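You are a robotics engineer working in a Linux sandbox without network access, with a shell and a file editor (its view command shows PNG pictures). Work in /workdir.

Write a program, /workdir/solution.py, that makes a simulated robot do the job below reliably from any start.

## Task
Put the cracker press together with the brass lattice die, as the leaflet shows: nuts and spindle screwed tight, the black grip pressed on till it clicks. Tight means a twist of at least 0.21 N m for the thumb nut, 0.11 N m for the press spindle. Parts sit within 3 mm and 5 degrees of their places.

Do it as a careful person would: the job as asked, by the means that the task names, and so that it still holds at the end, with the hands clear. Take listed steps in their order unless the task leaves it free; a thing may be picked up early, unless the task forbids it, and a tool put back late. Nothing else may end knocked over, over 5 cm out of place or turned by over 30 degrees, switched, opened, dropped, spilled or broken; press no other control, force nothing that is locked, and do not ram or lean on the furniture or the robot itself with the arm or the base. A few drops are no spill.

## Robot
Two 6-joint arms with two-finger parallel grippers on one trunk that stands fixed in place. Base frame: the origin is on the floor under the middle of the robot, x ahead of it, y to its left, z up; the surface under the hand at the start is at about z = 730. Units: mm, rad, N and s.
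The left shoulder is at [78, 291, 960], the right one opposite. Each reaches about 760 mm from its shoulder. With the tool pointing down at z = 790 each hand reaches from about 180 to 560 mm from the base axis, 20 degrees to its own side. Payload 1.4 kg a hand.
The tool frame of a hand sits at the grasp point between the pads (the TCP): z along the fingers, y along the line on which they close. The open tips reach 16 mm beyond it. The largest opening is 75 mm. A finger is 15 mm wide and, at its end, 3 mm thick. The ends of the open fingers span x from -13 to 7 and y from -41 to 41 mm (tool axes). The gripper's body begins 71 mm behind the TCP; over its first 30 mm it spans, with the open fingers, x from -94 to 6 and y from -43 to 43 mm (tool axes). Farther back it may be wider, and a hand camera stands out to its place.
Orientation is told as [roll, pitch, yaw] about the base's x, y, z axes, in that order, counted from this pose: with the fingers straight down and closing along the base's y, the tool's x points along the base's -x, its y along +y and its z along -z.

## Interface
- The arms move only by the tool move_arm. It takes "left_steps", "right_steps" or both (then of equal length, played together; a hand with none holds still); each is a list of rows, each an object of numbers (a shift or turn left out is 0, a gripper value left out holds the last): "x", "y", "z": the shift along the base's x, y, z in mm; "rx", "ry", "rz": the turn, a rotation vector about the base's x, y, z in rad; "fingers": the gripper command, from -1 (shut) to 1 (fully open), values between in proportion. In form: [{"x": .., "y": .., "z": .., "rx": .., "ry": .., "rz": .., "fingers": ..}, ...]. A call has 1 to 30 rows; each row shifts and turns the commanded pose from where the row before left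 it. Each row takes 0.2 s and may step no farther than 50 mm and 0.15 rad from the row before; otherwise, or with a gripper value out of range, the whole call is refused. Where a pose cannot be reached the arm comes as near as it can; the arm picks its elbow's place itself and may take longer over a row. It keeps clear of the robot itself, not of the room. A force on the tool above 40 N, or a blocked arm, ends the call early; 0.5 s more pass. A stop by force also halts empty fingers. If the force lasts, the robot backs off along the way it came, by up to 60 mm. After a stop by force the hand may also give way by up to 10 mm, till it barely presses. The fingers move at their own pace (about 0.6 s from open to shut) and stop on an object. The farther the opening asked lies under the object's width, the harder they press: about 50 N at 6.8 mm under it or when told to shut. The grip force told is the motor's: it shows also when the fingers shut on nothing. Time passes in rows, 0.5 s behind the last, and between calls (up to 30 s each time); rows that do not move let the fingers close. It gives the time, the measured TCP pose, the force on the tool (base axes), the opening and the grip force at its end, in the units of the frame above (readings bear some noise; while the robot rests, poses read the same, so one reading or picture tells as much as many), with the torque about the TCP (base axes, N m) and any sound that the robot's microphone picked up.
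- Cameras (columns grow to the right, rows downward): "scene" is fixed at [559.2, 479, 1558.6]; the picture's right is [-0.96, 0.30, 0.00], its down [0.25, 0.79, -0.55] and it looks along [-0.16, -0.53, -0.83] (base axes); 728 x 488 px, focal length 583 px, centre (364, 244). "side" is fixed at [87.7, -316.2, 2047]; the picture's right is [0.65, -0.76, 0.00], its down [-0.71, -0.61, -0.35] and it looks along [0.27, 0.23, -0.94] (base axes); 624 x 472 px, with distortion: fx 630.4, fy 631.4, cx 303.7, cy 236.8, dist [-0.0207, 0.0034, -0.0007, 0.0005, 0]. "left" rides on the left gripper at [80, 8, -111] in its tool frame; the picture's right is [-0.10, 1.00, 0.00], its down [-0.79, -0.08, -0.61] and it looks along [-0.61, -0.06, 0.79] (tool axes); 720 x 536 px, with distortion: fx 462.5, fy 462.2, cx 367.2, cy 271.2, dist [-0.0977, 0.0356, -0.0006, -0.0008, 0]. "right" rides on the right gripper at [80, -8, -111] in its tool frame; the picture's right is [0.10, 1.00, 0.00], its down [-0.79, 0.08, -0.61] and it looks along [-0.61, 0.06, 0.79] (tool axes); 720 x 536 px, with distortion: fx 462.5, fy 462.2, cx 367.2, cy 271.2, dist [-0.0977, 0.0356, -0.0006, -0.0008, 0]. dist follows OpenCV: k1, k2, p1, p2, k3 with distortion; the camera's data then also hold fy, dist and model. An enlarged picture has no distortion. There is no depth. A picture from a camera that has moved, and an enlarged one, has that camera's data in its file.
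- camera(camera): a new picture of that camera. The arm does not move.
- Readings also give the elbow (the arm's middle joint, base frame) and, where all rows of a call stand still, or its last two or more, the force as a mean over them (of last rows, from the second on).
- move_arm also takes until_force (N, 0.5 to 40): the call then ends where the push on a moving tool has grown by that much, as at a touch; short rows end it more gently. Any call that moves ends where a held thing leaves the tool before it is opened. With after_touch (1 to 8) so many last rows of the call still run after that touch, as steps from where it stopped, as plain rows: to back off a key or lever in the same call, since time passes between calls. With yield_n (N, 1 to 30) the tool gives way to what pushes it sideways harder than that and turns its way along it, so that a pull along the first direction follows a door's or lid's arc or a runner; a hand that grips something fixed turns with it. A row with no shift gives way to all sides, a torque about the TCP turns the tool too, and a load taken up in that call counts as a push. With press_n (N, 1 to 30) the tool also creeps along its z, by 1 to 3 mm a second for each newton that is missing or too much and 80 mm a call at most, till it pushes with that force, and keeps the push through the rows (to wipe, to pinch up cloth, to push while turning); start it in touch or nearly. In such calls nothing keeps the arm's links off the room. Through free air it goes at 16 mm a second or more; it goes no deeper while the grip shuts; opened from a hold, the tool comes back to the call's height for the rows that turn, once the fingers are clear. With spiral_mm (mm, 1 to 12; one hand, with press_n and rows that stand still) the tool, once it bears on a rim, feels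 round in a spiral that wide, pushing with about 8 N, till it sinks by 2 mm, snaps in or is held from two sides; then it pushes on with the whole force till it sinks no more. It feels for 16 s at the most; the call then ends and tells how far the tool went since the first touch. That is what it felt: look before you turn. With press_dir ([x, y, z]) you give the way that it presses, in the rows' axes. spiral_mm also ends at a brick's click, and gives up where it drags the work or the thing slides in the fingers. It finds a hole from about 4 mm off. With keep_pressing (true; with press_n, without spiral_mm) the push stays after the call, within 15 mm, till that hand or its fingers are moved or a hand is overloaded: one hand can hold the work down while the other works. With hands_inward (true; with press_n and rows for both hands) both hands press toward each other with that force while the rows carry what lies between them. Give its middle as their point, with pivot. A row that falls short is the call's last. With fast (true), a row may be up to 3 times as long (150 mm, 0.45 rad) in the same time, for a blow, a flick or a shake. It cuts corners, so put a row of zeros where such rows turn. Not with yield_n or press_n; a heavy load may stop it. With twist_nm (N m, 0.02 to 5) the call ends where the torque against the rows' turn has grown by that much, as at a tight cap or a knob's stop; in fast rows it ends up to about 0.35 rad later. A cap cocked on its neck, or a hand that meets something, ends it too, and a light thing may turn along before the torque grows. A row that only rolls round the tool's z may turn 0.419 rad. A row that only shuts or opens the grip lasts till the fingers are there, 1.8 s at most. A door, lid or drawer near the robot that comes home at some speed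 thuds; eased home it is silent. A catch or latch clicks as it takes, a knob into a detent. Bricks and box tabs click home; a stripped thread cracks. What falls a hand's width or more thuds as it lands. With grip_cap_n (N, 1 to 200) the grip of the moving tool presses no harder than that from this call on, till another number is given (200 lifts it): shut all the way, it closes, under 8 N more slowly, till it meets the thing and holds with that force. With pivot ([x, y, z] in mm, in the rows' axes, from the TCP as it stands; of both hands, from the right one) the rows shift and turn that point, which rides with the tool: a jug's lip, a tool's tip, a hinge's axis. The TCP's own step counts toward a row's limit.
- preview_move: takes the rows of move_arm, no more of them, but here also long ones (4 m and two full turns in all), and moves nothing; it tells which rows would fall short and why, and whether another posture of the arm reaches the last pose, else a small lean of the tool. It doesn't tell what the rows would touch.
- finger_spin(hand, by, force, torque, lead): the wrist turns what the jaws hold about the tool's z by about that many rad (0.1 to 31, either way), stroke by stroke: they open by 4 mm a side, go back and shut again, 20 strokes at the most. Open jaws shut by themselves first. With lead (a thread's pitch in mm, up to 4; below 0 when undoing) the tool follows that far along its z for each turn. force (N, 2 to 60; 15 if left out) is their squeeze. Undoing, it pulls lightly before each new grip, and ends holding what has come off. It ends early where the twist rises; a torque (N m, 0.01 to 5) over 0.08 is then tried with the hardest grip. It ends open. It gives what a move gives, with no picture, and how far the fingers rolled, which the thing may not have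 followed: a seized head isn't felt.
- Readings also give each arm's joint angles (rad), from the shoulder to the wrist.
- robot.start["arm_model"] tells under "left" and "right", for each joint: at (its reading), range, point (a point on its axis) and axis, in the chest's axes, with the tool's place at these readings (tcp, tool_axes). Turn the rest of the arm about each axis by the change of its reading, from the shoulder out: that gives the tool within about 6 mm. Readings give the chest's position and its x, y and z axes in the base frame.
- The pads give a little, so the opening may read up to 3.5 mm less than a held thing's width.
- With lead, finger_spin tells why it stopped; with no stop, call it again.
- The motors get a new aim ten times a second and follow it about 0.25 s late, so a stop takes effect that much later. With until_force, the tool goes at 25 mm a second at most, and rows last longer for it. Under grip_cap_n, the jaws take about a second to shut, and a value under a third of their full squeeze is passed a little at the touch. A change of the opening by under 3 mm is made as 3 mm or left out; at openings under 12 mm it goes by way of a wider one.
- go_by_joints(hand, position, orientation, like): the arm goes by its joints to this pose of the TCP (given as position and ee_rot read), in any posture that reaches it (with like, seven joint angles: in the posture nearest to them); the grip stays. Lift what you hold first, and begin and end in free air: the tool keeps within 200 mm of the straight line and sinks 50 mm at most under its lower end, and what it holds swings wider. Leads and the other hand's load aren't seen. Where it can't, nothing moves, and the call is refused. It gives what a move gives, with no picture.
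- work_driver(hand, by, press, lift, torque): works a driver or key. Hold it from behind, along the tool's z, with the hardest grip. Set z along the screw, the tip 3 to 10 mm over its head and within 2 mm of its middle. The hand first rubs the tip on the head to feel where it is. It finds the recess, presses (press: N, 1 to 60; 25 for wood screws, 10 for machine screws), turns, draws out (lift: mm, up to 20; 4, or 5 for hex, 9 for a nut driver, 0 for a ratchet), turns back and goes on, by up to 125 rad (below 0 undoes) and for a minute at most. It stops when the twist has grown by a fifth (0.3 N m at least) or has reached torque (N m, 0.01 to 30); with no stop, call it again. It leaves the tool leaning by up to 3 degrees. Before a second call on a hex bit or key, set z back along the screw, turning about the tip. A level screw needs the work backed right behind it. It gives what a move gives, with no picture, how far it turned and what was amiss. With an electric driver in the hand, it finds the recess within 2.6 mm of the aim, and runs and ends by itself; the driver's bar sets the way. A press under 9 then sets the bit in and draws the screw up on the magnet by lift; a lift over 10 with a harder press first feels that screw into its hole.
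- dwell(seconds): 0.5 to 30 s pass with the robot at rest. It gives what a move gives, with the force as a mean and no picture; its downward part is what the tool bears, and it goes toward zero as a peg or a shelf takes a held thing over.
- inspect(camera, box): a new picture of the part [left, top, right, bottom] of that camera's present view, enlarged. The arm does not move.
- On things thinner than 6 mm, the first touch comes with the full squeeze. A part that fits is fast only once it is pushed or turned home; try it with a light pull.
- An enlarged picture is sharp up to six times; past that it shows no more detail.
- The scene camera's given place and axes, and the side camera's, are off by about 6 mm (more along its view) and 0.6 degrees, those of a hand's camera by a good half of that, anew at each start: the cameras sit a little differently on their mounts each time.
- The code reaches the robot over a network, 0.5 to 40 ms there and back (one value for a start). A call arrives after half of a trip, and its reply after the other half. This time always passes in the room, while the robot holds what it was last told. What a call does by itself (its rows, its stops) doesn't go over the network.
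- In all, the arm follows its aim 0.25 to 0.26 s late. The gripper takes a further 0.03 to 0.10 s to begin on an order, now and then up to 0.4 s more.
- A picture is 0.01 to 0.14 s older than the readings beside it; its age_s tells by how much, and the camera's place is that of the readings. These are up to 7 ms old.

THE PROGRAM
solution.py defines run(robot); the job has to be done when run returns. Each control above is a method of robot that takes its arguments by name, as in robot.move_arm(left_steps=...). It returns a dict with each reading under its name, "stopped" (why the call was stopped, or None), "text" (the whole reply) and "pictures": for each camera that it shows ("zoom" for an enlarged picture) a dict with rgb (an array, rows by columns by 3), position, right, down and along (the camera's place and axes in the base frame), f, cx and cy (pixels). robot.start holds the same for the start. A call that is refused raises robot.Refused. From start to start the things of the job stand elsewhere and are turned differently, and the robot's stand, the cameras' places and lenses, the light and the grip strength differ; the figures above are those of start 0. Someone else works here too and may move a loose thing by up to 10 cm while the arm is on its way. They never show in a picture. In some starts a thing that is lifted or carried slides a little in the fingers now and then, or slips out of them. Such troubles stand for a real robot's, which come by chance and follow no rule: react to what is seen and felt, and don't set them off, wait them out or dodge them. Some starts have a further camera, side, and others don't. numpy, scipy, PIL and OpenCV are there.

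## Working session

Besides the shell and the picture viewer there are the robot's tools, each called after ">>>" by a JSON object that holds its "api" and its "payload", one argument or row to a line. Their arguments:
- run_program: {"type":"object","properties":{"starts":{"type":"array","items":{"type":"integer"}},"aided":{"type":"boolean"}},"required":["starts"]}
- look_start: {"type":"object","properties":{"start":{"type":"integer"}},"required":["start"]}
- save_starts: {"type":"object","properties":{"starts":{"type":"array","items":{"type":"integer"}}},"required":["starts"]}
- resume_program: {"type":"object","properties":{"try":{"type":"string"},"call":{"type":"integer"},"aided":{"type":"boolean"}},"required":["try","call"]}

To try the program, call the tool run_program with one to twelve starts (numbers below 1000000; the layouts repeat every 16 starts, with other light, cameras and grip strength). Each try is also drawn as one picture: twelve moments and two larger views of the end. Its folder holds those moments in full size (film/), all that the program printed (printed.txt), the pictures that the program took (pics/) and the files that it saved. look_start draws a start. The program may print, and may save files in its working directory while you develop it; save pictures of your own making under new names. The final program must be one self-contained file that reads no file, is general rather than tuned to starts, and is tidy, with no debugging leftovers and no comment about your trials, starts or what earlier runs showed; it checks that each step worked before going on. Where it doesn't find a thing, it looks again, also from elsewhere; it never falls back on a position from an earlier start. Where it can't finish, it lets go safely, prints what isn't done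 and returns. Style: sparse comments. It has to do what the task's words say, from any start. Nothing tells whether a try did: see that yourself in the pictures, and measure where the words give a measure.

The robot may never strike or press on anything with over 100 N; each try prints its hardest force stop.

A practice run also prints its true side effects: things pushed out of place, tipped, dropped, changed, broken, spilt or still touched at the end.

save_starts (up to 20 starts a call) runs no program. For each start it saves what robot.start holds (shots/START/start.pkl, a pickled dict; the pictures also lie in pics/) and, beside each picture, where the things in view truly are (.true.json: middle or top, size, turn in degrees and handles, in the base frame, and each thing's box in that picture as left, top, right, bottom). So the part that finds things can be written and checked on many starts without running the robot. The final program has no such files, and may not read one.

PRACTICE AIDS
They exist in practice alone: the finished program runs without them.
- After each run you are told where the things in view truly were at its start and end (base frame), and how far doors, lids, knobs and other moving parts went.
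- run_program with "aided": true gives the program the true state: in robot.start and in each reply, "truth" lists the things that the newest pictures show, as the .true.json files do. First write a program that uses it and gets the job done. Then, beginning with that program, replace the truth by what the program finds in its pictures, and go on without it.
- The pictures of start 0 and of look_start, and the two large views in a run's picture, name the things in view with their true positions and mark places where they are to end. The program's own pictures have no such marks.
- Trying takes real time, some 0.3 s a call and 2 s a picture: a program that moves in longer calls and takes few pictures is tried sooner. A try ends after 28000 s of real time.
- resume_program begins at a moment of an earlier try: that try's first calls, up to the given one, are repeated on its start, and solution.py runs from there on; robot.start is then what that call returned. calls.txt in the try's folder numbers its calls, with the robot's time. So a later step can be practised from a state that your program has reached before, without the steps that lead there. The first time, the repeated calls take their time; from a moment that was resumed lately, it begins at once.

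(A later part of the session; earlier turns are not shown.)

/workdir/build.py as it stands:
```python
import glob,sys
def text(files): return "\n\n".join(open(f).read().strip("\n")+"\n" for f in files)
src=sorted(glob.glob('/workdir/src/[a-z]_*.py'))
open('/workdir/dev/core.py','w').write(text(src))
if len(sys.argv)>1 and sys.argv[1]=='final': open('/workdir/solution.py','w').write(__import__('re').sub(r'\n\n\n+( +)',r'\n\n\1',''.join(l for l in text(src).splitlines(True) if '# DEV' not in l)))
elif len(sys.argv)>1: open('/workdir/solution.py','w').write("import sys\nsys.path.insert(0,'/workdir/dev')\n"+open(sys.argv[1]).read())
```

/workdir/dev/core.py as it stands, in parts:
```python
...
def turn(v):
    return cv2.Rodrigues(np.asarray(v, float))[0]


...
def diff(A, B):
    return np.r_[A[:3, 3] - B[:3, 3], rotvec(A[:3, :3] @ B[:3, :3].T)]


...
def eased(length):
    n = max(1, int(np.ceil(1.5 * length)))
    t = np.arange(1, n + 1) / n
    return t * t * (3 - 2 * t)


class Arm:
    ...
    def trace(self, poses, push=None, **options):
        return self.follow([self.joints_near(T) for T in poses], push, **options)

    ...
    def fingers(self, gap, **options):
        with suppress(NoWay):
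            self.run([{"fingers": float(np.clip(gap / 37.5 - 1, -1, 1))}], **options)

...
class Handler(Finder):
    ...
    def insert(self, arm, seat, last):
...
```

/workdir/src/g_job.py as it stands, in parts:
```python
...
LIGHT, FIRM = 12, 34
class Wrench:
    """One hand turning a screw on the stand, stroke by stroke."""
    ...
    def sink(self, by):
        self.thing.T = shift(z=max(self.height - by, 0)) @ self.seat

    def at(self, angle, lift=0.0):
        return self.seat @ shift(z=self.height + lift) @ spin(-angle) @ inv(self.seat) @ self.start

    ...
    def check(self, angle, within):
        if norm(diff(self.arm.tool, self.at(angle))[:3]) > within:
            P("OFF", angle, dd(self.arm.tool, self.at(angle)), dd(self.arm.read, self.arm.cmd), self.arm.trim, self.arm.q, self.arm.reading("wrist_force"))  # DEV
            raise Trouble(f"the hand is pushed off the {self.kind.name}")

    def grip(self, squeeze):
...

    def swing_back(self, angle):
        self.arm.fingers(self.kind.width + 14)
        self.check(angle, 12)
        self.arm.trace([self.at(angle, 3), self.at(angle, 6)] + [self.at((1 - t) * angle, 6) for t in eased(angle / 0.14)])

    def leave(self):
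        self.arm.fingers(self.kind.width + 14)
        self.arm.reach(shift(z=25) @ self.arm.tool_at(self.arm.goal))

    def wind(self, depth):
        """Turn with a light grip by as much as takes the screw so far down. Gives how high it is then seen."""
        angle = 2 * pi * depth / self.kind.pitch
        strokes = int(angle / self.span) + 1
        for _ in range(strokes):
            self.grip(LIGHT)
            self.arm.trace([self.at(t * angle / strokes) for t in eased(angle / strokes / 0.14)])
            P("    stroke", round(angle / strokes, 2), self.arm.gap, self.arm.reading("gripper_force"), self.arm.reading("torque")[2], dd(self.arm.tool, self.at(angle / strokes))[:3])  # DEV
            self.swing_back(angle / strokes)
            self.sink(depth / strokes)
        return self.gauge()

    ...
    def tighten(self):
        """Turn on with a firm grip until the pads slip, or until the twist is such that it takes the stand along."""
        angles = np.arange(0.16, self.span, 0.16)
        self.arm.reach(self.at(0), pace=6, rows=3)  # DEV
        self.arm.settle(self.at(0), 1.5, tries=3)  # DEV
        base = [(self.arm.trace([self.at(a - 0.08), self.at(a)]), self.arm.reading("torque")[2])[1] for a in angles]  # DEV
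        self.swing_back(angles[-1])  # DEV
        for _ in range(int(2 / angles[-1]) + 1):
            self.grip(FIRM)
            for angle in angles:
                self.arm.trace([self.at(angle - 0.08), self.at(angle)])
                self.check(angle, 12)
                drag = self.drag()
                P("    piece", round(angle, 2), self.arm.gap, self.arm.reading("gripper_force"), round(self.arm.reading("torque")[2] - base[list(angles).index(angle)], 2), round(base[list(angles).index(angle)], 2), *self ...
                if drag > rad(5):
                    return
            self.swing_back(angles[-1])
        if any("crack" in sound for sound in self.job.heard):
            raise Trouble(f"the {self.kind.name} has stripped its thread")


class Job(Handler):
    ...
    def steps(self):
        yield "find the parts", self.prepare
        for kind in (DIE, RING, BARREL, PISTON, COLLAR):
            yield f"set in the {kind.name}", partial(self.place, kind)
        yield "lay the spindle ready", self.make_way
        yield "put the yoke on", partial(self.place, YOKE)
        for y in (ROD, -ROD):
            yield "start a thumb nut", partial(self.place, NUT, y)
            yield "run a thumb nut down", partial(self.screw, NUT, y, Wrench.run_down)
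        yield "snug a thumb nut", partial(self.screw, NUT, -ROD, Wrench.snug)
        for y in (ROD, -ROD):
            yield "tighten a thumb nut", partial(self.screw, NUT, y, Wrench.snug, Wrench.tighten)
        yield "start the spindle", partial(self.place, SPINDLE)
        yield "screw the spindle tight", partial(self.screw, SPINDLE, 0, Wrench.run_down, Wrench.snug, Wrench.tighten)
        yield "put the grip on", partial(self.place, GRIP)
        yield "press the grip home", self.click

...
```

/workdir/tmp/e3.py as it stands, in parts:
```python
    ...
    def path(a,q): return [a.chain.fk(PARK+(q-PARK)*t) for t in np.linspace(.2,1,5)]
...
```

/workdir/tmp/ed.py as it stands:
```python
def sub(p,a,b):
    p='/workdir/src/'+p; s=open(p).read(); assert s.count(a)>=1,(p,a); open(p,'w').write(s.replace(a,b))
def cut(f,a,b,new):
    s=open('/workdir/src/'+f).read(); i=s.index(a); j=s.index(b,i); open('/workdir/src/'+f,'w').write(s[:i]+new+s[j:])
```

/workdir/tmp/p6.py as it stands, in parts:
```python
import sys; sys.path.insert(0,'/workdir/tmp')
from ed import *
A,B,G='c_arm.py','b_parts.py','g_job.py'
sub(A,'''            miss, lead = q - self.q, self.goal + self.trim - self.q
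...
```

>>> {"api": "run_program", "payload": {
  "starts": [35,37,38,41,42,43,45,46,47,39],
  "aided": true
}}

```text
start 35: the program ran to its end; ended at 2597 s after 1497 calls; force stops 0; side effects: none; picture: runs/042_start35/film.png
truly, at the start (base frame, mm): lattice die middle [474.0, 311.0, 759.0], turned -90.0 degrees; sealing ring middle [311.0, 147.0, 746.0], turned -28.0 degrees; press barrel middle [590.0, 93.0, 782.0], turned 94.0 degrees; piston middle [390.0, 150.0, 767.0], turned 84.0 degrees; barrel collar middle [540.0, 174.0, 749.0], turned 2.0 degrees; press yoke middle [330.0, 8.0, 748.0], turned 80.0 degrees; thumb nut middle [335.0, -163.0, 749.0], turned -136.0 degrees; thumb nut middle [598.0, -14.0, 749.0], turned -80.0 degrees; press spindle middle [410.0, -134.0, 756.0], turned -112.0 degrees; hand grip middle [526.0, -136.0, 757.0], turned 102.0 degrees; star die middle [350.0, 265.0, 759.0], turned -90.0 degrees; press stand middle [485.0, 25.0, 847.0], turned -90.0 degrees; orange t-shirt middle [560.0, -428.0, 752.0], its own corners (two of the hem, then the upper outer ends) [[583.0, -479.0, 733.0], [554.0, -424.0, 732.0], [622.0, -396.0, 731.0], [445.0, -472.0, 731.0]], the middle of its top edge [525.0, -383.0, 732.0], 22% lying open; plywood work board middle [570.0, 25.0, 747.0], turned -90.0 degrees; folded teal t-shirt middle [443.0, -727.0, 761.0], turned -89.0 degrees; folded teal t-shirt middle [454.0, -734.0, 740.0], turned -91.0 degrees
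truly, at the end (base frame, mm): lattice die middle [484.0, 25.0, 823.0], turned -99.0 degrees; sealing ring middle [485.0, 25.0, 826.0], turned 1.0 degrees; press barrel middle [485.0, 26.0, 870.0], turned 123.0 degrees; piston middle [484.0, 24.0, 865.0], turned 86.0 degrees; barrel collar middle [484.0, 26.0, 911.0], turned -22.0 degrees; press yoke middle [486.0, 24.0, 925.0], turned 89.0 degrees; thumb nut middle [485.0, 85.0, 938.0], turned -46.0 degrees; thumb nut middle [485.0, -35.0, 938.0], turned 168.0 degrees; press spindle middle [486.0, 24.0, 938.0], turned -163.0 degrees; hand grip middle [526.0, -136.0, 757.0], turned 102.0 degrees; star die middle [350.0, 265.0, 759.0], turned -90.0 degrees; orange t-shirt middle [560.0, -428.0, 752.0], its own corners (two of the hem, then the upper outer ends) [[583.0, -479.0, 733.0], [554.0, -424.0, 732.0], [622.0, -396.0, 731.0], [445.0, -472.0, 731.0]], the middle of its top edge [525.0, -383.0, 732.0], 22% lying open; folded teal t-shirt middle [443.0, -727.0, 761.0], turned -89.0 degrees; folded teal t-shirt middle [454.0, -734.0, 740.0], turned -91.0 degrees
Stopped, as the spindle does not run down. Not done: screw the spindle tight; put the grip on; press the grip home
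t 2596.9

start 37: the program ran to its end; ended at 1026 s after 565 calls; force stops 0; side effects: none; picture: runs/042_start37/film.png
truly, at the start (base frame, mm): lattice die middle [310.0, 83.0, 759.0], turned 35.0 degrees; sealing ring middle [477.0, -170.0, 746.0], turned 101.0 degrees; press barrel middle [585.0, 71.0, 782.0], turned 3.0 degrees; piston middle [465.0, 125.0, 767.0], turned -90.0 degrees; barrel collar middle [567.0, 152.0, 749.0], turned 51.0 degrees; press yoke middle [342.0, -56.0, 748.0], turned 79.0 degrees; thumb nut middle [482.0, -238.0, 749.0], turned 178.0 degrees; thumb nut middle [606.0, -273.0, 749.0], turned -70.0 degrees; press spindle middle [409.0, -143.0, 756.0], turned -5.0 degrees; hand grip middle [459.0, -316.0, 757.0], turned -49.0 degrees; star die middle [350.0, 215.0, 759.0], turned -90.0 degrees; press stand middle [485.0, -25.0, 847.0], turned -90.0 degrees; orange t-shirt middle [560.0, -478.0, 752.0], its own corners (two of the hem, then the upper outer ends) [[583.0, -529.0, 733.0], [554.0, -474.0, 732.0], [622.0, -446.0, 731.0], [445.0, -522.0, 731.0]], the middle of its top edge [525.0, -433.0, 732.0], 22% lying open; plywood work board middle [570.0, -25.0, 747.0], turned -90.0 degrees; folded teal t-shirt middle [443.0, -777.0, 761.0], turned -89.0 degrees; folded teal t-shirt middle [454.0, -784.0, 740.0], turned -91.0 degrees
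truly, at the end (base frame, mm): lattice die middle [484.0, -25.0, 823.0], turned -21.0 degrees; sealing ring middle [485.0, -26.0, 826.0], turned 98.0 degrees; press barrel middle [485.0, -25.0, 870.0], turned 26.0 degrees; piston middle [485.0, -24.0, 865.0], turned -108.0 degrees; barrel collar middle [485.0, -24.0, 911.0], turned 27.0 degrees; press yoke middle [484.0, -26.0, 925.0], turned 90.0 degrees; thumb nut middle [485.0, 35.0, 939.0], turned 80.0 degrees; thumb nut middle [606.0, -273.0, 749.0], turned -70.0 degrees; press spindle middle [409.0, -141.0, 756.0], turned 84.0 degrees; hand grip middle [459.0, -316.0, 757.0], turned -49.0 degrees; star die middle [350.0, 215.0, 759.0], turned -90.0 degrees; orange t-shirt middle [560.0, -478.0, 752.0], its own corners (two of the hem, then the upper outer ends) [[583.0, -529.0, 733.0], [554.0, -474.0, 732.0], [622.0, -446.0, 731.0], [445.0, -522.0, 731.0]], the middle of its top edge [525.0, -433.0, 732.0], 22% lying open
Stopped, as no way to bring the thumb nut to the stand. Not done: start a thumb nut; run a thumb nut down; snug a thumb nut; tighten a thumb nut; start the spindle; screw the spindle tight; put the grip on; press the grip home
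t 1026.3

start 38: the program ran to its end; ended at 2372 s after 1323 calls; force stops 0; side effects: none; picture: runs/042_start38/film.png
truly, at the start (base frame, mm): lattice die middle [479.0, 271.0, 759.0], turned 84.0 degrees; sealing ring middle [351.0, -10.0, 746.0], turned 19.0 degrees; press barrel middle [503.0, 168.0, 782.0], turned 125.0 degrees; piston middle [371.0, 166.0, 767.0], turned -35.0 degrees; barrel collar middle [616.0, 321.0, 749.0], turned -112.0 degrees; press yoke middle [517.0, -210.0, 748.0], turned -8.0 degrees; thumb nut middle [507.0, -275.0, 749.0], turned 103.0 degrees; thumb nut middle [297.0, -225.0, 749.0], turned -103.0 degrees; press spindle middle [409.0, -213.0, 756.0], turned -171.0 degrees; hand grip middle [589.0, -37.0, 757.0], turned -88.0 degrees; star die middle [350.0, 265.0, 759.0], turned -90.0 degrees; orange t-shirt middle [560.0, -428.0, 752.0], its own corners (two of the hem, then the upper outer ends) [[583.0, -479.0, 733.0], [554.0, -424.0, 732.0], [622.0, -396.0, 731.0], [445.0, -472.0, 731.0]], the middle of its top edge [525.0, -383.0, 732.0], 22% lying open; folded teal t-shirt middle [443.0, -727.0, 761.0], turned -89.0 degrees; folded teal t-shirt middle [454.0, -734.0, 740.0], turned -91.0 degrees
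truly, at the end (base frame, mm): lattice die middle [484.0, 26.0, 823.0], turned 84.0 degrees; sealing ring middle [483.0, 26.0, 826.0], turned 73.0 degrees; press barrel middle [484.0, 26.0, 870.0], turned 87.0 degrees; piston middle [485.0, 24.0, 865.0], turned -47.0 degrees; barrel collar middle [483.0, 26.0, 911.0], turned -145.0 degrees; press yoke middle [485.0, 26.0, 925.0], turned 90.0 degrees; thumb nut middle [484.0, -35.0, 938.0], turned 25.0 degrees; thumb nut middle [485.0, 85.0, 938.0], turned -13.0 degrees; press spindle middle [485.0, 26.0, 938.0], turned -169.0 degrees; hand grip middle [589.0, -37.0, 757.0], turned -88.0 degrees; star die middle [350.0, 265.0, 759.0], turned -90.0 degrees; orange t-shirt middle [560.0, -428.0, 752.0], its own corners (two of the hem, then the upper outer ends) [[583.0, -479.0, 733.0], [554.0, -424.0, 732.0], [622.0, -396.0, 731.0], [445.0, -472.0, 731.0]], the middle of its top edge [525.0, -383.0, 732.0], 22% lying open; folded teal t-shirt middle [443.0, -727.0, 761.0], turned -89.0 degrees; folded teal t-shirt middle [454.0, -734.0, 740.0], turned -91.0 degrees
Stopped, as the spindle does not run down. Not done: screw the spindle tight; put the grip on; press the grip home
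t 2372.5

start 41: the program ran to its end; ended at 3414 s after 1855 calls; force stops 0; side effects: none; picture: runs/042_start41/film.png
truly, at the start (base frame, mm): lattice die middle [490.0, 169.0, 759.0], turned 95.0 degrees; sealing ring middle [332.0, 45.0, 746.0], turned 114.0 degrees; press barrel middle [589.0, 72.0, 782.0], turned -10.0 degrees; piston middle [464.0, 97.0, 767.0], turned 162.0 degrees; barrel collar middle [587.0, 193.0, 749.0], turned 123.0 degrees; press yoke middle [349.0, -100.0, 748.0], turned -40.0 degrees; thumb nut middle [605.0, -298.0, 749.0], turned -90.0 degrees; thumb nut middle [339.0, -349.0, 749.0], turned -10.0 degrees; press spindle middle [478.0, -361.0, 756.0], turned 171.0 degrees; hand grip middle [440.0, -297.0, 757.0], turned 29.0 degrees; star die middle [350.0, 165.0, 759.0], turned -90.0 degrees; press stand middle [485.0, -75.0, 847.0], turned -90.0 degrees; plywood work board middle [570.0, -75.0, 747.0], turned -90.0 degrees; leaflet middle [734.0, -75.0, 875.0], turned -90.0 degrees
truly, at the end (base frame, mm): lattice die middle [484.0, -75.0, 823.0], turned 49.0 degrees; sealing ring middle [484.0, -75.0, 826.0], turned 74.0 degrees; press barrel middle [484.0, -75.0, 870.0], turned 6.0 degrees; piston middle [485.0, -76.0, 865.0], turned 149.0 degrees; barrel collar middle [483.0, -74.0, 911.0], turned 78.0 degrees; press yoke middle [485.0, -75.0, 925.0], turned 89.0 degrees; thumb nut middle [485.0, -15.0, 938.0], turned 101.0 degrees; thumb nut middle [484.0, -135.0, 937.0], turned 165.0 degrees; press spindle middle [485.0, -75.0, 938.0], turned -170.0 degrees; hand grip middle [440.0, -297.0, 757.0], turned 28.0 degrees; star die middle [350.0, 165.0, 759.0], turned -90.0 degrees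; orange t-shirt middle [560.0, -528.0, 752.0], its own corners (two of the hem, then the upper outer ends) [[583.0, -579.0, 733.0], [554.0, -524.0, 732.0], [622.0, -496.0, 731.0], [445.0, -572.0, 731.0]], the middle of its top edge [525.0, -483.0, 732.0], 22% lying open; press stand middle [484.0, -75.0, 847.0], turned -90.0 degrees
Stopped, as the spindle does not run down. Not done: screw the spindle tight; put the grip on; press the grip home
t 3414.3

start 42: the program ran to its end; ended at 3859 s after 2155 calls; force stops 0; side effects: none; picture: runs/042_start42/film.png
truly, at the start (base frame, mm): lattice die middle [432.0, 212.0, 759.0], turned -46.0 degrees; sealing ring middle [365.0, 70.0, 746.0], turned -90.0 degrees; press barrel middle [565.0, 75.0, 782.0], turned -90.0 degrees; piston middle [473.0, 109.0, 767.0], turned -11.0 degrees; barrel collar middle [632.0, 217.0, 749.0], turned -33.0 degrees; press yoke middle [355.0, -85.0, 748.0], turned -90.0 degrees; thumb nut middle [313.0, -298.0, 749.0], turned -58.0 degrees; thumb nut middle [589.0, -148.0, 749.0], turned 3.0 degrees; press spindle middle [307.0, -147.0, 756.0], turned 86.0 degrees; hand grip middle [464.0, -257.0, 757.0], turned -5.0 degrees; press stand middle [485.0, -75.0, 847.0], turned -90.0 degrees; plywood work board middle [570.0, -75.0, 747.0], turned -90.0 degrees; star die middle [350.0, 165.0, 759.0], turned -90.0 degrees; leaflet middle [734.0, -75.0, 875.0], turned -90.0 degrees
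truly, at the end (base frame, mm): lattice die middle [484.0, -75.0, 823.0], turned -91.0 degrees; sealing ring middle [484.0, -76.0, 826.0], turned -142.0 degrees; press barrel middle [483.0, -75.0, 870.0], turned -105.0 degrees; piston middle [483.0, -76.0, 865.0], turned -28.0 degrees; barrel collar middle [483.0, -73.0, 911.0], turned -79.0 degrees; press yoke middle [484.0, -75.0, 925.0], turned -90.0 degrees; thumb nut middle [484.0, -135.0, 938.0], turned -91.0 degrees; thumb nut middle [485.0, -15.0, 938.0], turned -17.0 degrees; press spindle middle [484.0, -75.0, 938.0], turned -139.0 degrees; hand grip middle [480.0, -245.0, 768.0], turned 5.0 degrees; star die middle [350.0, 165.0, 759.0], turned -90.0 degrees; orange t-shirt middle [560.0, -528.0, 752.0], its own corners (two of the hem, then the upper outer ends) [[583.0, -579.0, 733.0], [554.0, -524.0, 732.0], [622.0, -496.0, 731.0], [445.0, -572.0, 731.0]], the middle of its top edge [525.0, -483.0, 732.0], 22% lying open
Stopped, as the grip is nowhere to be seen. Not done: put the grip on; press the grip home
t 3859.1

start 43: the program ran to its end; ended at 1696 s after 977 calls; force stops 0; side effects: press spindle is still touched; picture: runs/042_start43/film.png
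truly, at the start (base frame, mm): lattice die middle [445.0, 265.0, 759.0], turned -90.0 degrees; sealing ring middle [365.0, 170.0, 746.0], turned -90.0 degrees; press barrel middle [565.0, 175.0, 782.0], turned -90.0 degrees; piston middle [473.0, 162.0, 767.0], turned 115.0 degrees; barrel collar middle [587.0, 65.0, 749.0], turned 77.0 degrees; press yoke middle [319.0, 48.0, 748.0], turned 71.0 degrees; thumb nut middle [352.0, -63.0, 749.0], turned 33.0 degrees; thumb nut middle [503.0, -210.0, 749.0], turned -11.0 degrees; press spindle middle [506.0, -278.0, 756.0], turned -145.0 degrees; hand grip middle [421.0, -104.0, 757.0], turned 86.0 degrees; star die middle [350.0, 265.0, 759.0], turned -90.0 degrees; orange t-shirt middle [560.0, -428.0, 752.0], its own corners (two of the hem, then the upper outer ends) [[583.0, -479.0, 733.0], [554.0, -424.0, 732.0], [622.0, -396.0, 731.0], [445.0, -472.0, 731.0]], the middle of its top edge [525.0, -383.0, 732.0], 22% lying open; folded teal t-shirt middle [443.0, -727.0, 761.0], turned -89.0 degrees; folded teal t-shirt middle [454.0, -734.0, 740.0], turned -91.0 degrees
truly, at the end (base frame, mm): lattice die middle [484.0, 26.0, 823.0], turned -89.0 degrees; sealing ring middle [484.0, 26.0, 826.0], turned -68.0 degrees; press barrel middle [484.0, 26.0, 870.0], turned -134.0 degrees; piston middle [483.0, 27.0, 865.0], turned 108.0 degrees; barrel collar middle [483.0, 25.0, 911.0], turned 76.0 degrees; press yoke middle [485.0, 24.0, 925.0], turned 90.0 degrees; thumb nut middle [485.0, 85.0, 939.0], turned -124.0 degrees; thumb nut middle [484.0, -35.0, 937.0], turned -168.0 degrees; press spindle middle [488.0, 27.0, 976.0], turned -154.0 degrees; hand grip middle [421.0, -104.0, 757.0], turned 86.0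 degrees; press stand middle [485.0, 25.0, 847.0], turned -90.0 degrees; plywood work board middle [570.0, 25.0, 747.0], turned -90.0 degrees; leaflet middle [734.0, 25.0, 875.0], turned -90.0 degrees; star die middle [350.0, 265.0, 759.0], turned -90.0 degrees
Stopped, as no place to lay the spindle down. Not done: start the spindle; screw the spindle tight; put the grip on; press the grip home
t 1695.7

start 45: the program ran to its end; ended at 792 s after 434 calls; force stops 0; side effects: none; picture: runs/042_start45/film.png
truly, at the start (base frame, mm): lattice die middle [453.0, 37.0, 759.0], turned -62.0 degrees; sealing ring middle [365.0, 20.0, 746.0], turned -90.0 degrees; press barrel middle [591.0, 22.0, 782.0], turned 76.0 degrees; piston middle [594.0, -181.0, 767.0], turned -84.0 degrees; barrel collar middle [576.0, 117.0, 749.0], turned -50.0 degrees; press yoke middle [355.0, -135.0, 748.0], turned -90.0 degrees; thumb nut middle [418.0, -247.0, 749.0], turned -58.0 degrees; thumb nut middle [339.0, -303.0, 749.0], turned -91.0 degrees; press spindle middle [529.0, -369.0, 756.0], turned 137.0 degrees; hand grip middle [329.0, -370.0, 757.0], turned 11.0 degrees; press stand middle [485.0, -125.0, 847.0], turned -90.0 degrees; plywood work board middle [570.0, -125.0, 747.0], turned -90.0 degrees; star die middle [350.0, 115.0, 759.0], turned -90.0 degrees
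truly, at the end (base frame, mm): lattice die middle [484.0, -125.0, 823.0], turned -106.0 degrees; sealing ring middle [484.0, -126.0, 826.0], turned -135.0 degrees; press barrel middle [591.0, 22.0, 782.0], turned 76.0 degrees; piston middle [594.0, -181.0, 767.0], turned -84.0 degrees; barrel collar middle [576.0, 117.0, 749.0], turned -50.0 degrees; press yoke middle [355.0, -135.0, 748.0], turned -90.0 degrees; thumb nut middle [418.0, -247.0, 749.0], turned -59.0 degrees; thumb nut middle [339.0, -303.0, 749.0], turned -91.0 degrees; press spindle middle [527.0, -371.0, 756.0], turned -133.0 degrees; hand grip middle [329.0, -370.0, 757.0], turned 11.0 degrees; star die middle [350.0, 115.0, 759.0], turned -90.0 degrees; orange t-shirt middle [560.0, -578.0, 752.0], its own corners (two of the hem, then the upper outer ends) [[583.0, -629.0, 733.0], [554.0, -574.0, 732.0], [622.0, -546.0, 731.0], [445.0, -622.0, 731.0]], the middle of its top edge [525.0, -533.0, 732.0], 22% lying open; press stand middle [485.0, -125.0, 847.0], turned -90.0 degrees
Stopped, as the barrel is not where it was. Not done: set in the barrel; set in the piston; set in the collar; lay the spindle ready; put the yoke on; start a thumb nut; run a thumb nut down; snug a thumb nut; tighten a thumb nut; start the spindle; screw the spindle tight; put the grip on; press the grip home
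t 791.6

start 46: the program ran to its end; ended at 1756 s after 991 calls; force stops 0; side effects: none; picture: runs/042_start46/film.png
truly, at the start (base frame, mm): lattice die middle [439.0, 222.0, 759.0], turned -124.0 degrees; sealing ring middle [359.0, 57.0, 746.0], turned -16.0 degrees; press barrel middle [539.0, 142.0, 782.0], turned 180.0 degrees; piston middle [465.0, 125.0, 767.0], turned -90.0 degrees; barrel collar middle [549.0, 258.0, 749.0], turned 175.0 degrees; press yoke middle [314.0, -73.0, 748.0], turned -77.0 degrees; thumb nut middle [392.0, -346.0, 744.0], turned 173.0 degrees; thumb nut middle [385.0, -112.0, 749.0], turned -17.0 degrees; press spindle middle [552.0, -323.0, 756.0], turned -51.0 degrees; hand grip middle [503.0, -243.0, 757.0], turned 3.0 degrees; star die middle [350.0, 215.0, 759.0], turned -90.0 degrees; press stand middle [485.0, -25.0, 847.0], turned -90.0 degrees
truly, at the end (base frame, mm): lattice die middle [484.0, -26.0, 823.0], turned -124.0 degrees; sealing ring middle [484.0, -27.0, 826.0], turned -71.0 degrees; press barrel middle [484.0, -26.0, 870.0], turned 135.0 degrees; piston middle [483.0, -25.0, 865.0], turned -109.0 degrees; barrel collar middle [483.0, -27.0, 911.0], turned 145.0 degrees; press yoke middle [485.0, -24.0, 925.0], turned -90.0 degrees; thumb nut middle [485.0, -85.0, 938.0], turned 74.0 degrees; thumb nut middle [485.0, 35.0, 939.0], turned -142.0 degrees; press spindle middle [556.0, -319.0, 756.0], turned 41.0 degrees; hand grip middle [503.0, -243.0, 757.0], turned 3.0 degrees; star die middle [350.0, 215.0, 759.0], turned -90.0 degrees; orange t-shirt middle [560.0, -478.0, 752.0], its own corners (two of the hem, then the upper outer ends) [[583.0, -529.0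, 733.0], [554.0, -474.0, 732.0], [622.0, -446.0, 731.0], [445.0, -522.0, 731.0]], the middle of its top edge [525.0, -433.0, 732.0], 22% lying open
Stopped, as the thumb nut is nowhere to be seen. Not done: start a thumb nut; run a thumb nut down; snug a thumb nut; tighten a thumb nut; start the spindle; screw the spindle tight; put the grip on; press the grip home
t 1755.6

start 47: the program ran to its end; ended at 555 s after 331 calls; force stops 0; side effects: none; picture: runs/042_start47/film.png
truly, at the start (base frame, mm): lattice die middle [445.0, 215.0, 759.0], turned -90.0 degrees; sealing ring middle [389.0, 122.0, 746.0], turned -90.0 degrees; press barrel middle [590.0, 27.0, 782.0], turned -176.0 degrees; piston middle [469.0, -178.0, 767.0], turned -165.0 degrees; barrel collar middle [555.0, 149.0, 749.0], turned -8.0 degrees; press yoke middle [339.0, -16.0, 748.0], turned 123.0 degrees; thumb nut middle [312.0, -194.0, 749.0], turned -14.0 degrees; thumb nut middle [502.0, -242.0, 749.0], turned -86.0 degrees; press spindle middle [331.0, -140.0, 756.0], turned 17.0 degrees; hand grip middle [584.0, -240.0, 757.0], turned 101.0 degrees; star die middle [350.0, 215.0, 759.0], turned -90.0 degrees; press stand middle [485.0, -25.0, 847.0], turned -90.0 degrees; orange t-shirt middle [560.0, -478.0, 752.0], its own corners (two of the hem, then the upper outer ends) [[583.0, -529.0, 733.0], [554.0, -474.0, 732.0], [622.0, -446.0, 731.0], [445.0, -522.0, 731.0]], the middle of its top edge [525.0, -433.0, 732.0], 22% lying open; plywood work board middle [570.0, -25.0, 747.0], turned -90.0 degrees; folded teal t-shirt middle [443.0, -777.0, 761.0], turned -89.0 degrees; folded teal t-shirt middle [454.0, -784.0, 740.0], turned -91.0 degrees
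truly, at the end (base frame, mm): lattice die middle [484.0, -26.0, 823.0], turned -90.0 degrees; sealing ring middle [484.0, -26.0, 826.0], turned -142.0 degrees; press barrel middle [484.0, -25.0, 870.0], turned -139.0 degrees; piston middle [483.0, -25.0, 865.0], turned -151.0 degrees; barrel collar middle [483.0, -24.0, 911.0], turned -31.0 degrees; press yoke middle [339.0, -16.0, 748.0], turned 123.0 degrees; thumb nut middle [312.0, -194.0, 749.0], turned -14.0 degrees; thumb nut middle [502.0, -242.0, 749.0], turned -86.0 degrees; press spindle middle [330.0, -137.0, 756.0], turned 105.0 degrees; hand grip middle [584.0, -240.0, 757.0], turned 101.0 degrees; star die middle [350.0, 215.0, 759.0], turned -90.0 degrees; orange t-shirt middle [560.0, -478.0, 752.0], its own corners (two of the hem, then the upper outer ends) [[583.0, -529.0, 733.0], [554.0, -474.0, 732.0], [622.0, -446.0, 731.0], [445.0, -522.0, 731.0]], the middle of its top edge [525.0, -433.0, 732.0], 22% lying open
Stopped, as the yoke is not where it was. Not done: put the yoke on; start a thumb nut; run a thumb nut down; snug a thumb nut; tighten a thumb nut; start the spindle; screw the spindle tight; put the grip on; press the grip home
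t 555.2

start 39: the program ran to its end; ended at 2335 s after 1340 calls; force stops 0; side effects: none; picture: runs/042_start39/film.png
truly, at the start (base frame, mm): lattice die middle [495.0, 165.0, 759.0], turned -90.0 degrees; sealing ring middle [366.0, -212.0, 746.0], turned -155.0 degrees; press barrel middle [615.0, 75.0, 782.0], turned -90.0 degrees; piston middle [515.0, 75.0, 767.0], turned -90.0 degrees; barrel collar middle [601.0, 200.0, 749.0], turned 28.0 degrees; press yoke middle [362.0, -68.0, 748.0], turned 79.0 degrees; thumb nut middle [451.0, -342.0, 749.0], turned -108.0 degrees; thumb nut middle [383.0, -390.0, 743.0], turned -172.0 degrees; press spindle middle [523.0, -264.0, 756.0], turned -131.0 degrees; hand grip middle [519.0, -342.0, 757.0], turned -63.0 degrees; press stand middle [535.0, -75.0, 847.0], turned -90.0 degrees; star die middle [400.0, 165.0, 759.0], turned -90.0 degrees
truly, at the end (base frame, mm): lattice die middle [532.0, -77.0, 823.0], turned -130.0 degrees; press barrel middle [532.0, -77.0, 870.0], turned -78.0 degrees; piston middle [532.0, -77.0, 865.0], turned -109.0 degrees; barrel collar middle [531.0, -76.0, 911.0], turned 18.0 degrees; press yoke middle [533.0, -76.0, 925.0], turned 88.0 degrees; thumb nut middle [535.0, -16.0, 938.0], turned -64.0 degrees; thumb nut middle [530.0, -136.0, 938.0], turned -161.0 degrees; press spindle middle [533.0, -76.0, 938.0], turned -168.0 degrees; hand grip middle [533.0, -76.0, 968.0], turned -31.0 degrees; star die middle [400.0, 165.0, 759.0], turned -90.0 degrees; orange t-shirt middle [610.0, -528.0, 752.0], its own corners (two of the hem, then the upper outer ends) [[633.0, -579.0, 733.0], [604.0, -524.0, 732.0], [672.0, -496.0, 731.0], [495.0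, -572.0, 731.0]], the middle of its top edge [575.0, -483.0, 732.0], 22% lying open
t 2334.8
```

```bash
cd /workdir; cat > tmp/pc.py <<'E'
import sys,re,numpy as np
for run in sys.argv[1:]:
    print(run); rows=[]; side=''
    def flush():
        global rows
        if rows:
            a=np.array([r[0] for r in rows]); t=[r[1] for r in rows]
            print(' ',step,side,'F',round(a[:,2].mean()),'gap %.1f-%.1f'%(a[:,1].min(),a[:,1].max()),'dT mean %.2f max %.2f'%(a[3:,3].mean() if len(a)>3 else 0,a[:,3].max()),'score %.2f'%a[:,5].min(),'yaw %.1f %.1f'%(a[:,8].min(),a[:,8].max()),'n',len(a),t[0],'>',t[-1])
        rows=[]
    for l in open(f'/workdir/runs/{run}/log.txt'):
        if l.startswith('    piece'):
            h,t=l.split(']',1); rows.append(([float(x) for x in h.replace('[',' ').split()[1:]],re.sub(r"\.0\b|, 0\)|[()\[\],]|'sp'",'',t.strip())))
        elif l.startswith('====='): flush(); step=l.split()[1]
        elif l.startswith('sweep'): flush(); side=l.split()[1][0]
        elif l.startswith('TROUBLE'): flush(); print('  ',step,l.strip()[8:60])
    flush()
E
python3 tmp/pc.py 042_start{35,38,41,42,43,39} | awk '{k=$0; gsub(/[0-9. ]+$/,"",k); if(k!=p)print; p=k}' | cut -c1-170
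```

```text
042_start35
   7 the yoke is not where it was 185 259.3
   8 the thumb nut is not where it was 256 362.7
  13 l F 29 gap 28.3-29.0 dT mean 0.27 max 0.49 score 0.59 yaw -0.2 1.7 n 13 -90 938 0 938 171 > -90 938 -47 938 171
  14 r F 30 gap 27.6-29.0 dT mean 0.18 max 0.50 score 0.63 yaw -0.9 0.0 n 13 -90 938 -47 938 168 > -90 938 -47 938 167
   15 the fingers missed the spindle 894 1489.4
   16 the spindle does not run down 1195 2049.5
042_start38
   11 stopped in row 10 (right hand): the held thing left 
  13 l F 31 gap 28.1-29.2 dT mean 0.21 max 0.54 score 0.61 yaw 0.2 2.8 n 13 -90 938 38 938 49 > -90 938 -13 938 49
  14 r F 30 gap 27.8-29.0 dT mean 0.16 max 0.35 score 0.51 yaw -0.9 0.9 n 13 -90 938 -13 938 24 > -90 938 -13 938 24
   16 the spindle does not run down 1091 1910.9
   16 the hand is pushed off the spindle 1135 1992.5
   16 the spindle does not run down 1192 2095.3
042_start41
   2 the sealing ring is not where it was 145 286.8
   10 the thumb nut is nowhere to be seen 594 1068.7
   10 the thumb nut is not where it was 636 1156.8
   12 stopped in row 12 (right hand): the held thing left 
  13 l F 33 gap 27.6-28.8 dT mean 0.12 max 0.31 score 0.51 yaw -0.3 3.3 n 13 -90 938 101 937 -149 > -90 938 93 937 -149
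  14 r F 34 gap 28.0-29.2 dT mean 0.12 max 0.37 score 0.57 yaw -0.3 1.5 n 13 -90 938 97 937 -160 > -90 938 100 937 164
   16 the spindle does not run down 1421 2601.8
042_start42
   7 stopped in row 5 (right hand): the held thing left t
   7 the yoke is nowhere to be seen 310 501.6
   10 the right arm fell short 643 1134.4
  13 l F 32 gap 28.1-29.0 dT mean 0.19 max 0.45 score 0.57 yaw -0.8 2.2 n 13 -90 938 14 938 -88 > -90 938 -17 938 -87
  14 r F 32 gap 27.6-28.8 dT mean 0.23 max 0.41 score 0.58 yaw -1.9 -0.2 n 10 -90 938 -17 938 -88 > -90 938 -17 938 -89
   14 the hand is pushed off the thumb nut 1106 1944.3
   14 stopped in row 11 (right hand): the held thing left 
  14 r F 32 gap 27.8-28.8 dT mean 0.22 max 0.52 score 0.55 yaw -1.4 -0.3 n 13 -90 938 -17 938 -91 > -90 938 -17 938 -91
   16 the spindle does not run down 1507 2677.0
  16 r F 31 gap 27.1-27.4 dT mean 0.24 max 0.41 score 0.55 yaw -2.6 0.9 n 13 -90 938 -17 938 -91  938 -139 > -90 938 -17 938 -91  938 -139
   17 the fingers missed the grip 1645 2880.9
   17 the grip is nowhere to be seen 1738 3041.2
042_start43
  13 l F 35 gap 27.9-28.8 dT mean 0.30 max 0.39 score 0.56 yaw -0.2 3.7 n 13 -90 939 -41 937 -153 > -90 938 -128 937 -153
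   14 stopped in row 10 (right hand): the held thing left 
   14 stopped in row 11 (right hand): the held thing left 
  14 r F 34 gap 27.9-29.1 dT mean 0.11 max 0.36 score 0.55 yaw -0.7 0.8 n 13 -90 939 -125 937 -168 > -90 939 -125 937 -168
   15 the spindle would not go in 976 1694.2
   15 no place to lay the spindle down 977 1695.7
042_start39
  13 l F 30 gap 27.8-29.1 dT mean 0.19 max 0.46 score 0.56 yaw -1.2 1.2 n 13 -90 938 -37 938 -155 > -90 938 -64 938 -155
   14 stopped in row 11 (right hand): the held thing left 
  14 r F 30 gap 27.5-29.1 dT mean 0.27 max 0.55 score 0.63 yaw -1.8 -0.2 n 13 -91 938 -63 938 -159 > -92 938 -64 938 -161
  16 r F 30 gap 27.2-27.5 dT mean 0.26 max 0.36 score 0.57 yaw -3.9 -0.1 n 13 -92 938 -64 938 -161  938 -168 > -92 938 -64 938 -161  938 -168
```

```bash
cd /workdir; cat > tmp/p7.py <<'E'
import sys; sys.path.insert(0,'/workdir/tmp')
from ed import *
G='g_job.py'
cut(G,'    def swing_back(self, angle):','    def leave(self):','''    def turn(self, angles):
        """Gives the angle reached, which is short of the last where the robot takes a slip for a loss."""
        try:
            self.arm.trace([self.at(angle) for angle in angles])
            return angles[-1]
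        except Stopped:
            return max(diff(self.at(0), self.arm.tool)[5], 0)

    def swing_back(self, angle):
        self.arm.fingers(self.kind.width + 14)
        self.check(angle, 12)
        self.arm.trace([self.at(angle, 3), self.at(angle, 6)] + [self.at((1 - t) * angle, 6) for t in eased(angle / 0.14)])

''')
sub(G,'''        angle = 2 * pi * depth / self.kind.pitch
        strokes = int(angle / self.span) + 1
        for _ in range(strokes):
            self.grip(LIGHT)
            self.arm.trace([self.at(t * angle / strokes) for t in eased(angle / strokes / 0.14)])
''','''        strokes = int(2 * pi * depth / self.kind.pitch / self.span) + 1
        angle = 2 * pi * depth / self.kind.pitch / strokes
        for _ in range(strokes):
            self.grip(LIGHT)
            turned = self.turn(angle * eased(angle / 0.14))
''')
sub(G,'''round(angle / strokes, 2), self.arm.gap''','''round(turned, 2), self.arm.gap''')
sub(G,'''self.at(angle / strokes))[:3])  # DEV
            self.swing_back(angle / strokes)
            self.sink(depth / strokes)''','''self.at(turned))[:3])  # DEV
            self.swing_back(turned)
            self.sink(turned / (2 * pi) * self.kind.pitch)''')
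sub(G,'''                self.arm.trace([self.at(angle - 0.08), self.at(angle)])
                self.check(angle, 12)
''','''                self.check(self.turn([angle - 0.08, angle]), 12)
''')
sub(G,"SPINDLE, 0, Wrench.run_down, Wrench.snug","SPINDLE, 0, Wrench.snug")
E
python3 tmp/p7.py; python3 build.py; for s in 41 43; do echo $s; sed -n '/===== 9 /,/===== 14 /p' runs/042_start$s/log.txt | grep -E "gauge|=====" | sed -E "s/.*=====/==/; s/gauge thumb nut//; s/\[[ 0-9.-]+ (-?[0-9.]+) *\] count/\1/; s/\('yoke', [0-9.]+, (.)\)/\1/; s/\.0\b//g; s/, 0\)/)/g; s/[][(),]//g; s/ +/ /g; s/(== [0-9]+).*/\1/" | tr '\n' '|'; echo; done
```

```text
41
== 9| 0.44 7.55 7.3 0 945 -52| 0.56 6.21 6.17 0 944 -35| 0.49 4.91 4.94 0 943 -25| 0.65 3.76 3.68 0 942 -14| 0.67 2.38 2.47 0 940 -13| 0.64 0.95 1.17 0 939 12| 0.53 0.5 0.25 0 938 137|== 10|== 11| 0.68 7.37 7.3 0 938 137 945 21| 0.64 6.19 6.09 0 938 137 944 38| 0.72 5.01 4.89 0 938 136 943 45| 0.69 3.94 3.7 0 938 136 942 76| 0.59 2.62 2.57 0 938 136 941 80| 0.54 1.43 1.35 0 938 136 939 118| 0.64 0. 0.25 0 938 136 938 163|== 12| 0.67 0.34 0.13 0 938 136 938 163| 0.53 0.37 0 0 938 137 938 -52| 0.48 -1.79 0 0 939 150 937 -91| 0.59 0.1 0 1 939 151 937 -121| 0.53 0.21 0 1 939 158 937 -140| 0.59 -0.31 0 1 939 160 937 -152|== 13| 0.6 0.17 0.37 1 939 160 937 -152| 0.53 -0.61 0 0 938 118 937 -151| 0.52 0.3 0 0 938 101 937 -150|== 14|
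43
== 9| 0.59 7.33 7.3 0 945 55| 0.55 6.04 6.06 0 944 70| 0.48 4.77 4.8 0 943 105| 0.64 3.41 3.54 0 942 141| 0.65 2.07 2.22 0 941 178| 0.64 1.15 0.9 0 940 -145| 0.7 0.51 0.25 0 939 4|== 10|== 11| 0.53 7.12 7.3 0 939 4 945 12| 0.66 6. 5.96 0 939 4 944 19| 0.64 4.94 4.73 0 939 4 943 54| 0.58 3.7 3.58 0 939 4 942 90| 0.62 2.15 2.39 0 939 4 941 127| 0.66 1.08 1.02 0 939 4 940 162| 0.5 0.51 0.25 0 939 4 939 -49|== 12| 0.5 0.96 0.38 0 939 4 939 -49| 0.51 -0.99 0 1 939 4 938 -44| 0.62 -1.01 0 1 939 9 937 -155|== 13| 0.59 0.36 0.38 1 939 9 937 -155| 0.67 0.37 0 1 939 -11 937 -154| 0.52 0.18 0 1 939 -41 937 -153 1|== 14|
```

```bash
cd /workdir; sed -n '/===== 3 /,$p' runs/042_start45/log.txt | sed -E 's/np.float64//g; s/ +/ /g' | grep -v survey | cut -c1-170 | head -14; echo;  sed -n '/===== 7 /,$p' runs/042_start47/log.txt | sed -E 's/np.float64//g; s/ +/ /g' | grep -v survey | cut -c1-170 | head -14; sed -n '/def lose/,/def stash/p' src/e_find.py
```

```text
===== 3 set in the barrel
CHECKPOINT 03 130 t 221.4
examine barrel 0 [105, 146, 40, 0] gone []
TROUBLE the barrel is not where it was 133 229.7
examine barrel 0 [104, 145, 40, 0] gone []
TROUBLE the barrel is not where it was 193 340.3
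examine barrel 0 [104, 146, 40, 0] gone []
TROUBLE the barrel is not where it was 253 451.6
examine barrel 0 [104, 145, 40, 0] gone []
TROUBLE the barrel is not where it was 313 562.8
examine barrel 0 [104, 146, 40, 0] gone []
TROUBLE the barrel is not where it was 373 674.1
examine barrel 0 [104, 145, 40, 0] gone []
TROUBLE the barrel is not where it was 433 785.9

===== 7 put the yoke on
CHECKPOINT 07 193 t 288.1
examine yoke 0.27 [-147, 9, 6, 0] gone []
TROUBLE the yoke is not where it was 195 292.3
examine yoke 0.27 [-147, 9, 6, 0] gone []
TROUBLE the yoke is not where it was 222 344.2
examine yoke 0.27 [-147, 9, 6, 0] gone []
TROUBLE the yoke is not where it was 249 396.2
examine yoke 0.26 [-147, 9, 6, 0] gone []
TROUBLE the yoke is not where it was 276 447.4
examine yoke 0.24 [-147, 9, 6, 0] gone []
TROUBLE the yoke is not where it was 303 499.4
examine yoke 0.29 [-147, 9, 6, 0] gone []
TROUBLE the yoke is not where it was 330 550.9
    def lose(self, *things):
        self.refuted += things
        for thing in things:
            thing.merit = 0
        raise Trouble(f"the {things[-1].kind.name} is not where it was")

    def missed(self, view, thing):
        """Whether a thing should show plainly in a view and does not."""
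        shape, others = thing.kind.shape, self.around(thing.T, thing)
        if norm(view.eye - thing.middle) > 420:
            return False
        if len(visible_edges(view, shape, thing.T, others)[0]) < 0.85 * len(bare_edges(view, shape, thing.T, 4)[0]):
            return False
        return locate(view, shape, thing.T, spread(2.5, 2.5, 1, 0.03, 0.03, 0.08), others, 2)[1] < 0.2

    def stash(self, name, data):  # DEV
```

```bash
cd /workdir; sed -n 59,182p src/e_find.py; sed -n 135,153p src/d_cell.py; grep -n -A6 "def unstash" dev/dbg.py; ls runs/042_start45/s0*examine* runs/042_start47/s0*examine* | head -20 | tr '\n' ' '
```

```text
class Survey:
    """Finds parts by how their edges and colours agree over several views."""

    def __init__(self, views, centre, known):
        self.views, self.centre, self.known = views, centre, list(known)
        for v in views:
            v.flow = packed(np.dstack([2 * cv2.GaussianBlur(v.grain, (0, 0), 2), np.ones((v.h, v.w), np.float32)]))
            v.flow[v.covered() > 0] = v.flow[[0, -1]] = v.flow[:, [0, -1]] = 0
            v.busy = packed(cv2.GaussianBlur(norm(v.grain, axis=2), (0, 0), 2))
            del v.grain
            for thing in known:
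                self.mask(v, thing)
            r, g, b = cv2.split(np.log(cv2.GaussianBlur(v.rgb, (0, 0), 1).astype(np.float32) + 6))
            tints = np.dstack([g, r - g, g - b])
            board = (v.flow[..., 2] > 0) & (v.paint([slab(160, 290, -1, 0, x=-20)], shift(*centre)) > 0)
            v.tints = packed(tints - np.median(tints[board if board.sum() > 3000 else v.covered() == 0][::7], axis=0))

    @staticmethod
    def mask(view, thing):
        view.flow[cv2.dilate(view.paint(thing.kind.shape, thing.T), np.ones((7, 7))) > 0] = 0

    def share(self, view, thing):
        """How much of a thing the view has in sight."""
        X = apply(thing.T, thing.kind.core)
        return sample(view.flow, view.pixel(X))[:, 2].mean() * (norm(X[0] - view.eye) < 560)

    def best_views(self, thing, n):
        def merit(v):
            return self.share(v, thing) ** 2 * v.f[0] / norm(v.eye - thing.middle)
        return sorted((v for v in self.views if self.share(v, thing) > 0.5), key=merit)[:-n - 1:-1]

    def votes(self, views, kind, T, offsets):
        """How well a part's edges agree with the views, for each shift from a pose."""
        total, mid = np.zeros((len(offsets), 2)), apply(T, kind.middle)
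        for v in views:
            X, uv, normal = bare_edges(v, kind.shape + kind.marks, T, 7)
            X, uv, normal = (a[np.linspace(0, len(X) - 1, 64).astype(int)] for a in (X, uv, normal))
            J = pixel_jacobian(v, np.vstack([X, mid]), mid)
            U = (offsets @ (J[:-1] - J[-1])[..., :3].reshape(-1, 3).T).reshape(len(offsets), -1, 2)
            U += uv - v.pixel(mid) + v.pixel(mid + offsets)[:, None]
            weights = np.zeros((len(X), 3, 2), np.float32)
            weights[:, :2, 0], weights[:, 2, 1] = doubled(normal), 1
            total += sample(v.flow, U).reshape(len(offsets), -1) @ weights.reshape(-1, 2) / len(X)
        return total[:, 0] / (total[:, 1] + 0.1 * len(views) + 0.05)

    def chart(self, kind, odd, tile):
        """Where in a square a part may lie: by its edges if it can lie only one way, else by its colour."""
        T, offsets = shift(*tile) @ rests(kind)[0], square(60)
        X = apply(T, kind.middle) + offsets - 4 * odd * UP
        views = [v for v in self.views if norm(X.mean(0) - v.eye) < 540 and sample(v.flow, v.pixel(X[::37]))[:, 2].mean() > 0.08]
        if not odd and len(rests(kind)) == 1:
            return self.votes(views, kind, T, offsets).reshape(48, 48)
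        total, weight = np.zeros(len(X)), 0.5
        for v in views:
            uv = v.pixel(X)
            free = sample(v.flow, uv)[:, 2]
            total, weight = total + free * sample(v.busy, uv) * likeness(kind, sample(v.tints, uv)), weight + free
        return (total / weight).reshape(48, 48)

    def places(self, kind, odd):
        xs, ys = (-140, -20, 100), range(-300 - 120 * odd, 301, 120)
        chart = np.block([[self.chart(kind, odd, self.centre + (x, y, 0)) for y in ys] for x in xs])
        if odd or len(rests(kind)) > 1:
            chart = cv2.GaussianBlur(chart, (0, 0), kind.size / 11)
        peaks = np.argwhere((chart == cv2.dilate(chart, np.ones((13, 13)))) & (chart > 0.4 * chart.max()))
        peaks = sorted(peaks, key=lambda p: -chart[tuple(p)])[:6]
        return [self.centre + (xs[0] - 60 + 2.5 * i, ys[0] - 60 + 2.5 * j, 0) for i, j in peaks]

    def pin(self, kind, poses, reach):
        """The likeliest of some poses, each within reach of where it is given, as a thing with its merit."""
        views, offsets, found = self.best_views(Thing(kind, poses[0]), 5), square(reach), []
        if not views:
            return Thing(kind, poses[0], 0)
        for T in poses:
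            votes = self.votes(views, kind, T, offsets)
            found.append((votes.max(), shift(*offsets[votes.argmax()]) @ T))
        found.sort(key=lambda f: -f[0])
        thing = max((self.polish(views, kind, T) for vote, T in found[:3] if vote >= found[0][0] - 0.2), key=lambda t: t.merit)
        if kind is SPINDLE and threaded_end(views, thing.T) > 0:
            thing = self.polish(views, kind, thing.T @ shift(z=63) @ tip(pi))
        tints = [np.median(sample(v.tints, v.pixel(apply(thing.T, kind.core))), axis=0) for v in views]
        thing.merit *= likeness(kind, np.median(tints, axis=0)) ** 0.5
        return thing

    def polish(self, views, kind, T):
        """Climb to the best agreement by small turns about the part's middle."""
        upright, mid = abs(float(T[2, 2])), shift(*kind.middle)
        askew = 0.1 < upright < 0.99
        axes = [UP] * (upright < 0.99 or kind in (YOKE, GRIP)) + [np.cross(UP, T[:3, 2])] * askew
        offsets, vote = np.vstack([square(2.1, 1) + z * UP for z in ((-1.5, 0, 1.5) if askew else (0,))]), 0
        for step in (0.3, 0.15, 0.08, 0.04, 0.02):
            for w in [0 * UP] + [s * step * axis for axis in axes for s in (1, -1)]:
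                trial = nudge(T @ mid, np.r_[0, 0, 0, w]) @ inv(mid)
                votes = self.votes(views, kind, trial, offsets)
                if votes.max() > vote:
                    vote, T = votes.max(), shift(*offsets[votes.argmax()]) @ trial
        others = [(t.kind.shape, t.T) for t in self.known if norm(t.middle - T[:3, 3]) < 220]
        outline_found = np.median([fit([v], kind.shape, T, spread(1.5, 1.5, 1, 0.02, 0.02, 0.03), (3, 2, 1.5, 1), others)[1]
                                   for v in views[:3]])
        return Thing(kind, T, np.sqrt(vote * outline_found))

    def search(self, kind, refuted):
        """The likeliest place of a part that two views agree on; places that a close look has refuted come last."""
        best, rank = None, 0
        for odd in (False, True):
            poses = rests(kind) + rests(kind, True) * odd
            for place in self.places(kind, odd):
                thing = self.pin(kind, [shift(*place) @ T for T in poses], 6 if len(poses) == 1 else 0.45 * kind.size)
                thing.merit *= 0.85 if odd else 1
                trust = thing.merit * 0.6 ** sum(t.kind is kind and norm(t.middle - thing.middle) < 25 for t in refuted)
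                if (trust > rank and thing.merit > kind.least and len(self.best_views(thing, 2)) == 2
                        and not any(thing.overlaps(t) for t in self.known)):
                    best, rank = thing, trust
            if rank > 1.35 * kind.least:
                break
        if best:
            self.note(best)
        return best

    def note(self, thing):
        self.known.append(thing)
        for v in self.views:
            self.mask(v, thing)

    def sight(self, thing, eye):
        """The share of a thing that no other hides from the eye."""
        X = apply(thing.T, thing.kind.core)
        return 1 - np.any([hidden(shape, T, X, eye, -1) for shape, T in self.around(thing.T, thing)] + [X[:, 2] < 0], axis=0).mean()

    def face(self, arm, target, heading, tilt, distance, thing=None):
        """Turn the hand's camera on the target, from as near the wanted side as there is room and sight for."""
        places = []
        for dh, dt, dd in itertools.product(rad([0, 15, -15, 30, -30, 50, -50, 75, -75]), rad([0, 10, -10, 20, -20, 35]), (0, 30, -30, 70)):
            tool = facing(target, heading + dh, tilt + dt, distance + dd)
            if slack(arm.joints_for(tool)) > 0.02 and apply(tool, hand_cloud(75)[::4])[:, 2].min() > BOARD + 94:
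                covered = 1 - self.sight(thing, apply(tool, CAMERA)) if thing else 0
                places.append((dh ** 2 + dt ** 2 + (dd / 150) ** 2 + 4 * covered, tool))
        roomy = (tool for _, tool in sorted(places, key=lambda p: p[0]) if self.room(arm, tool, arm.gap, arm.load) > 20)
        for tool in itertools.islice(roomy, 0, 12, 3):
            with suppress(NoWay):
                return self.travel(arm, arm.joints_for(tool))
        raise NoWay(f"the {arm.side} hand finds no place to look from")

127:def unstash(f):
128-    a,b,c,V=pickle.load(open(f,'rb')); return a,b,c,[fat(v) for v in V]
runs/042_start45/s0076_examine.pkl runs/042_start45/s0102_examine.pkl runs/042_start45/s0133_examine.pkl runs/042_start45/s0193_examine.pkl runs/042_start45/s0253_examine.pkl runs/042_start45/s0313_examine.pkl runs/042_start45/s0373_examine.pkl runs/042_start45/s0433_examine.pkl runs/042_start47/s0043_examine.pkl runs/042_start47/s0077_examine.pkl runs/042_start47/s0109_examine.pkl runs/042_start47/s0138_examine.pkl runs/042_start47/s0167_examine.pkl runs/042_start47/s0195_examine.pkl runs/042_start47/s0222_examine.pkl runs/042_start47/s0249_examine.pkl runs/042_start47/s0276_examine.pkl runs/042_start47/s0303_examine.pkl runs/042_start47/s0330_examine.pkl 
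```

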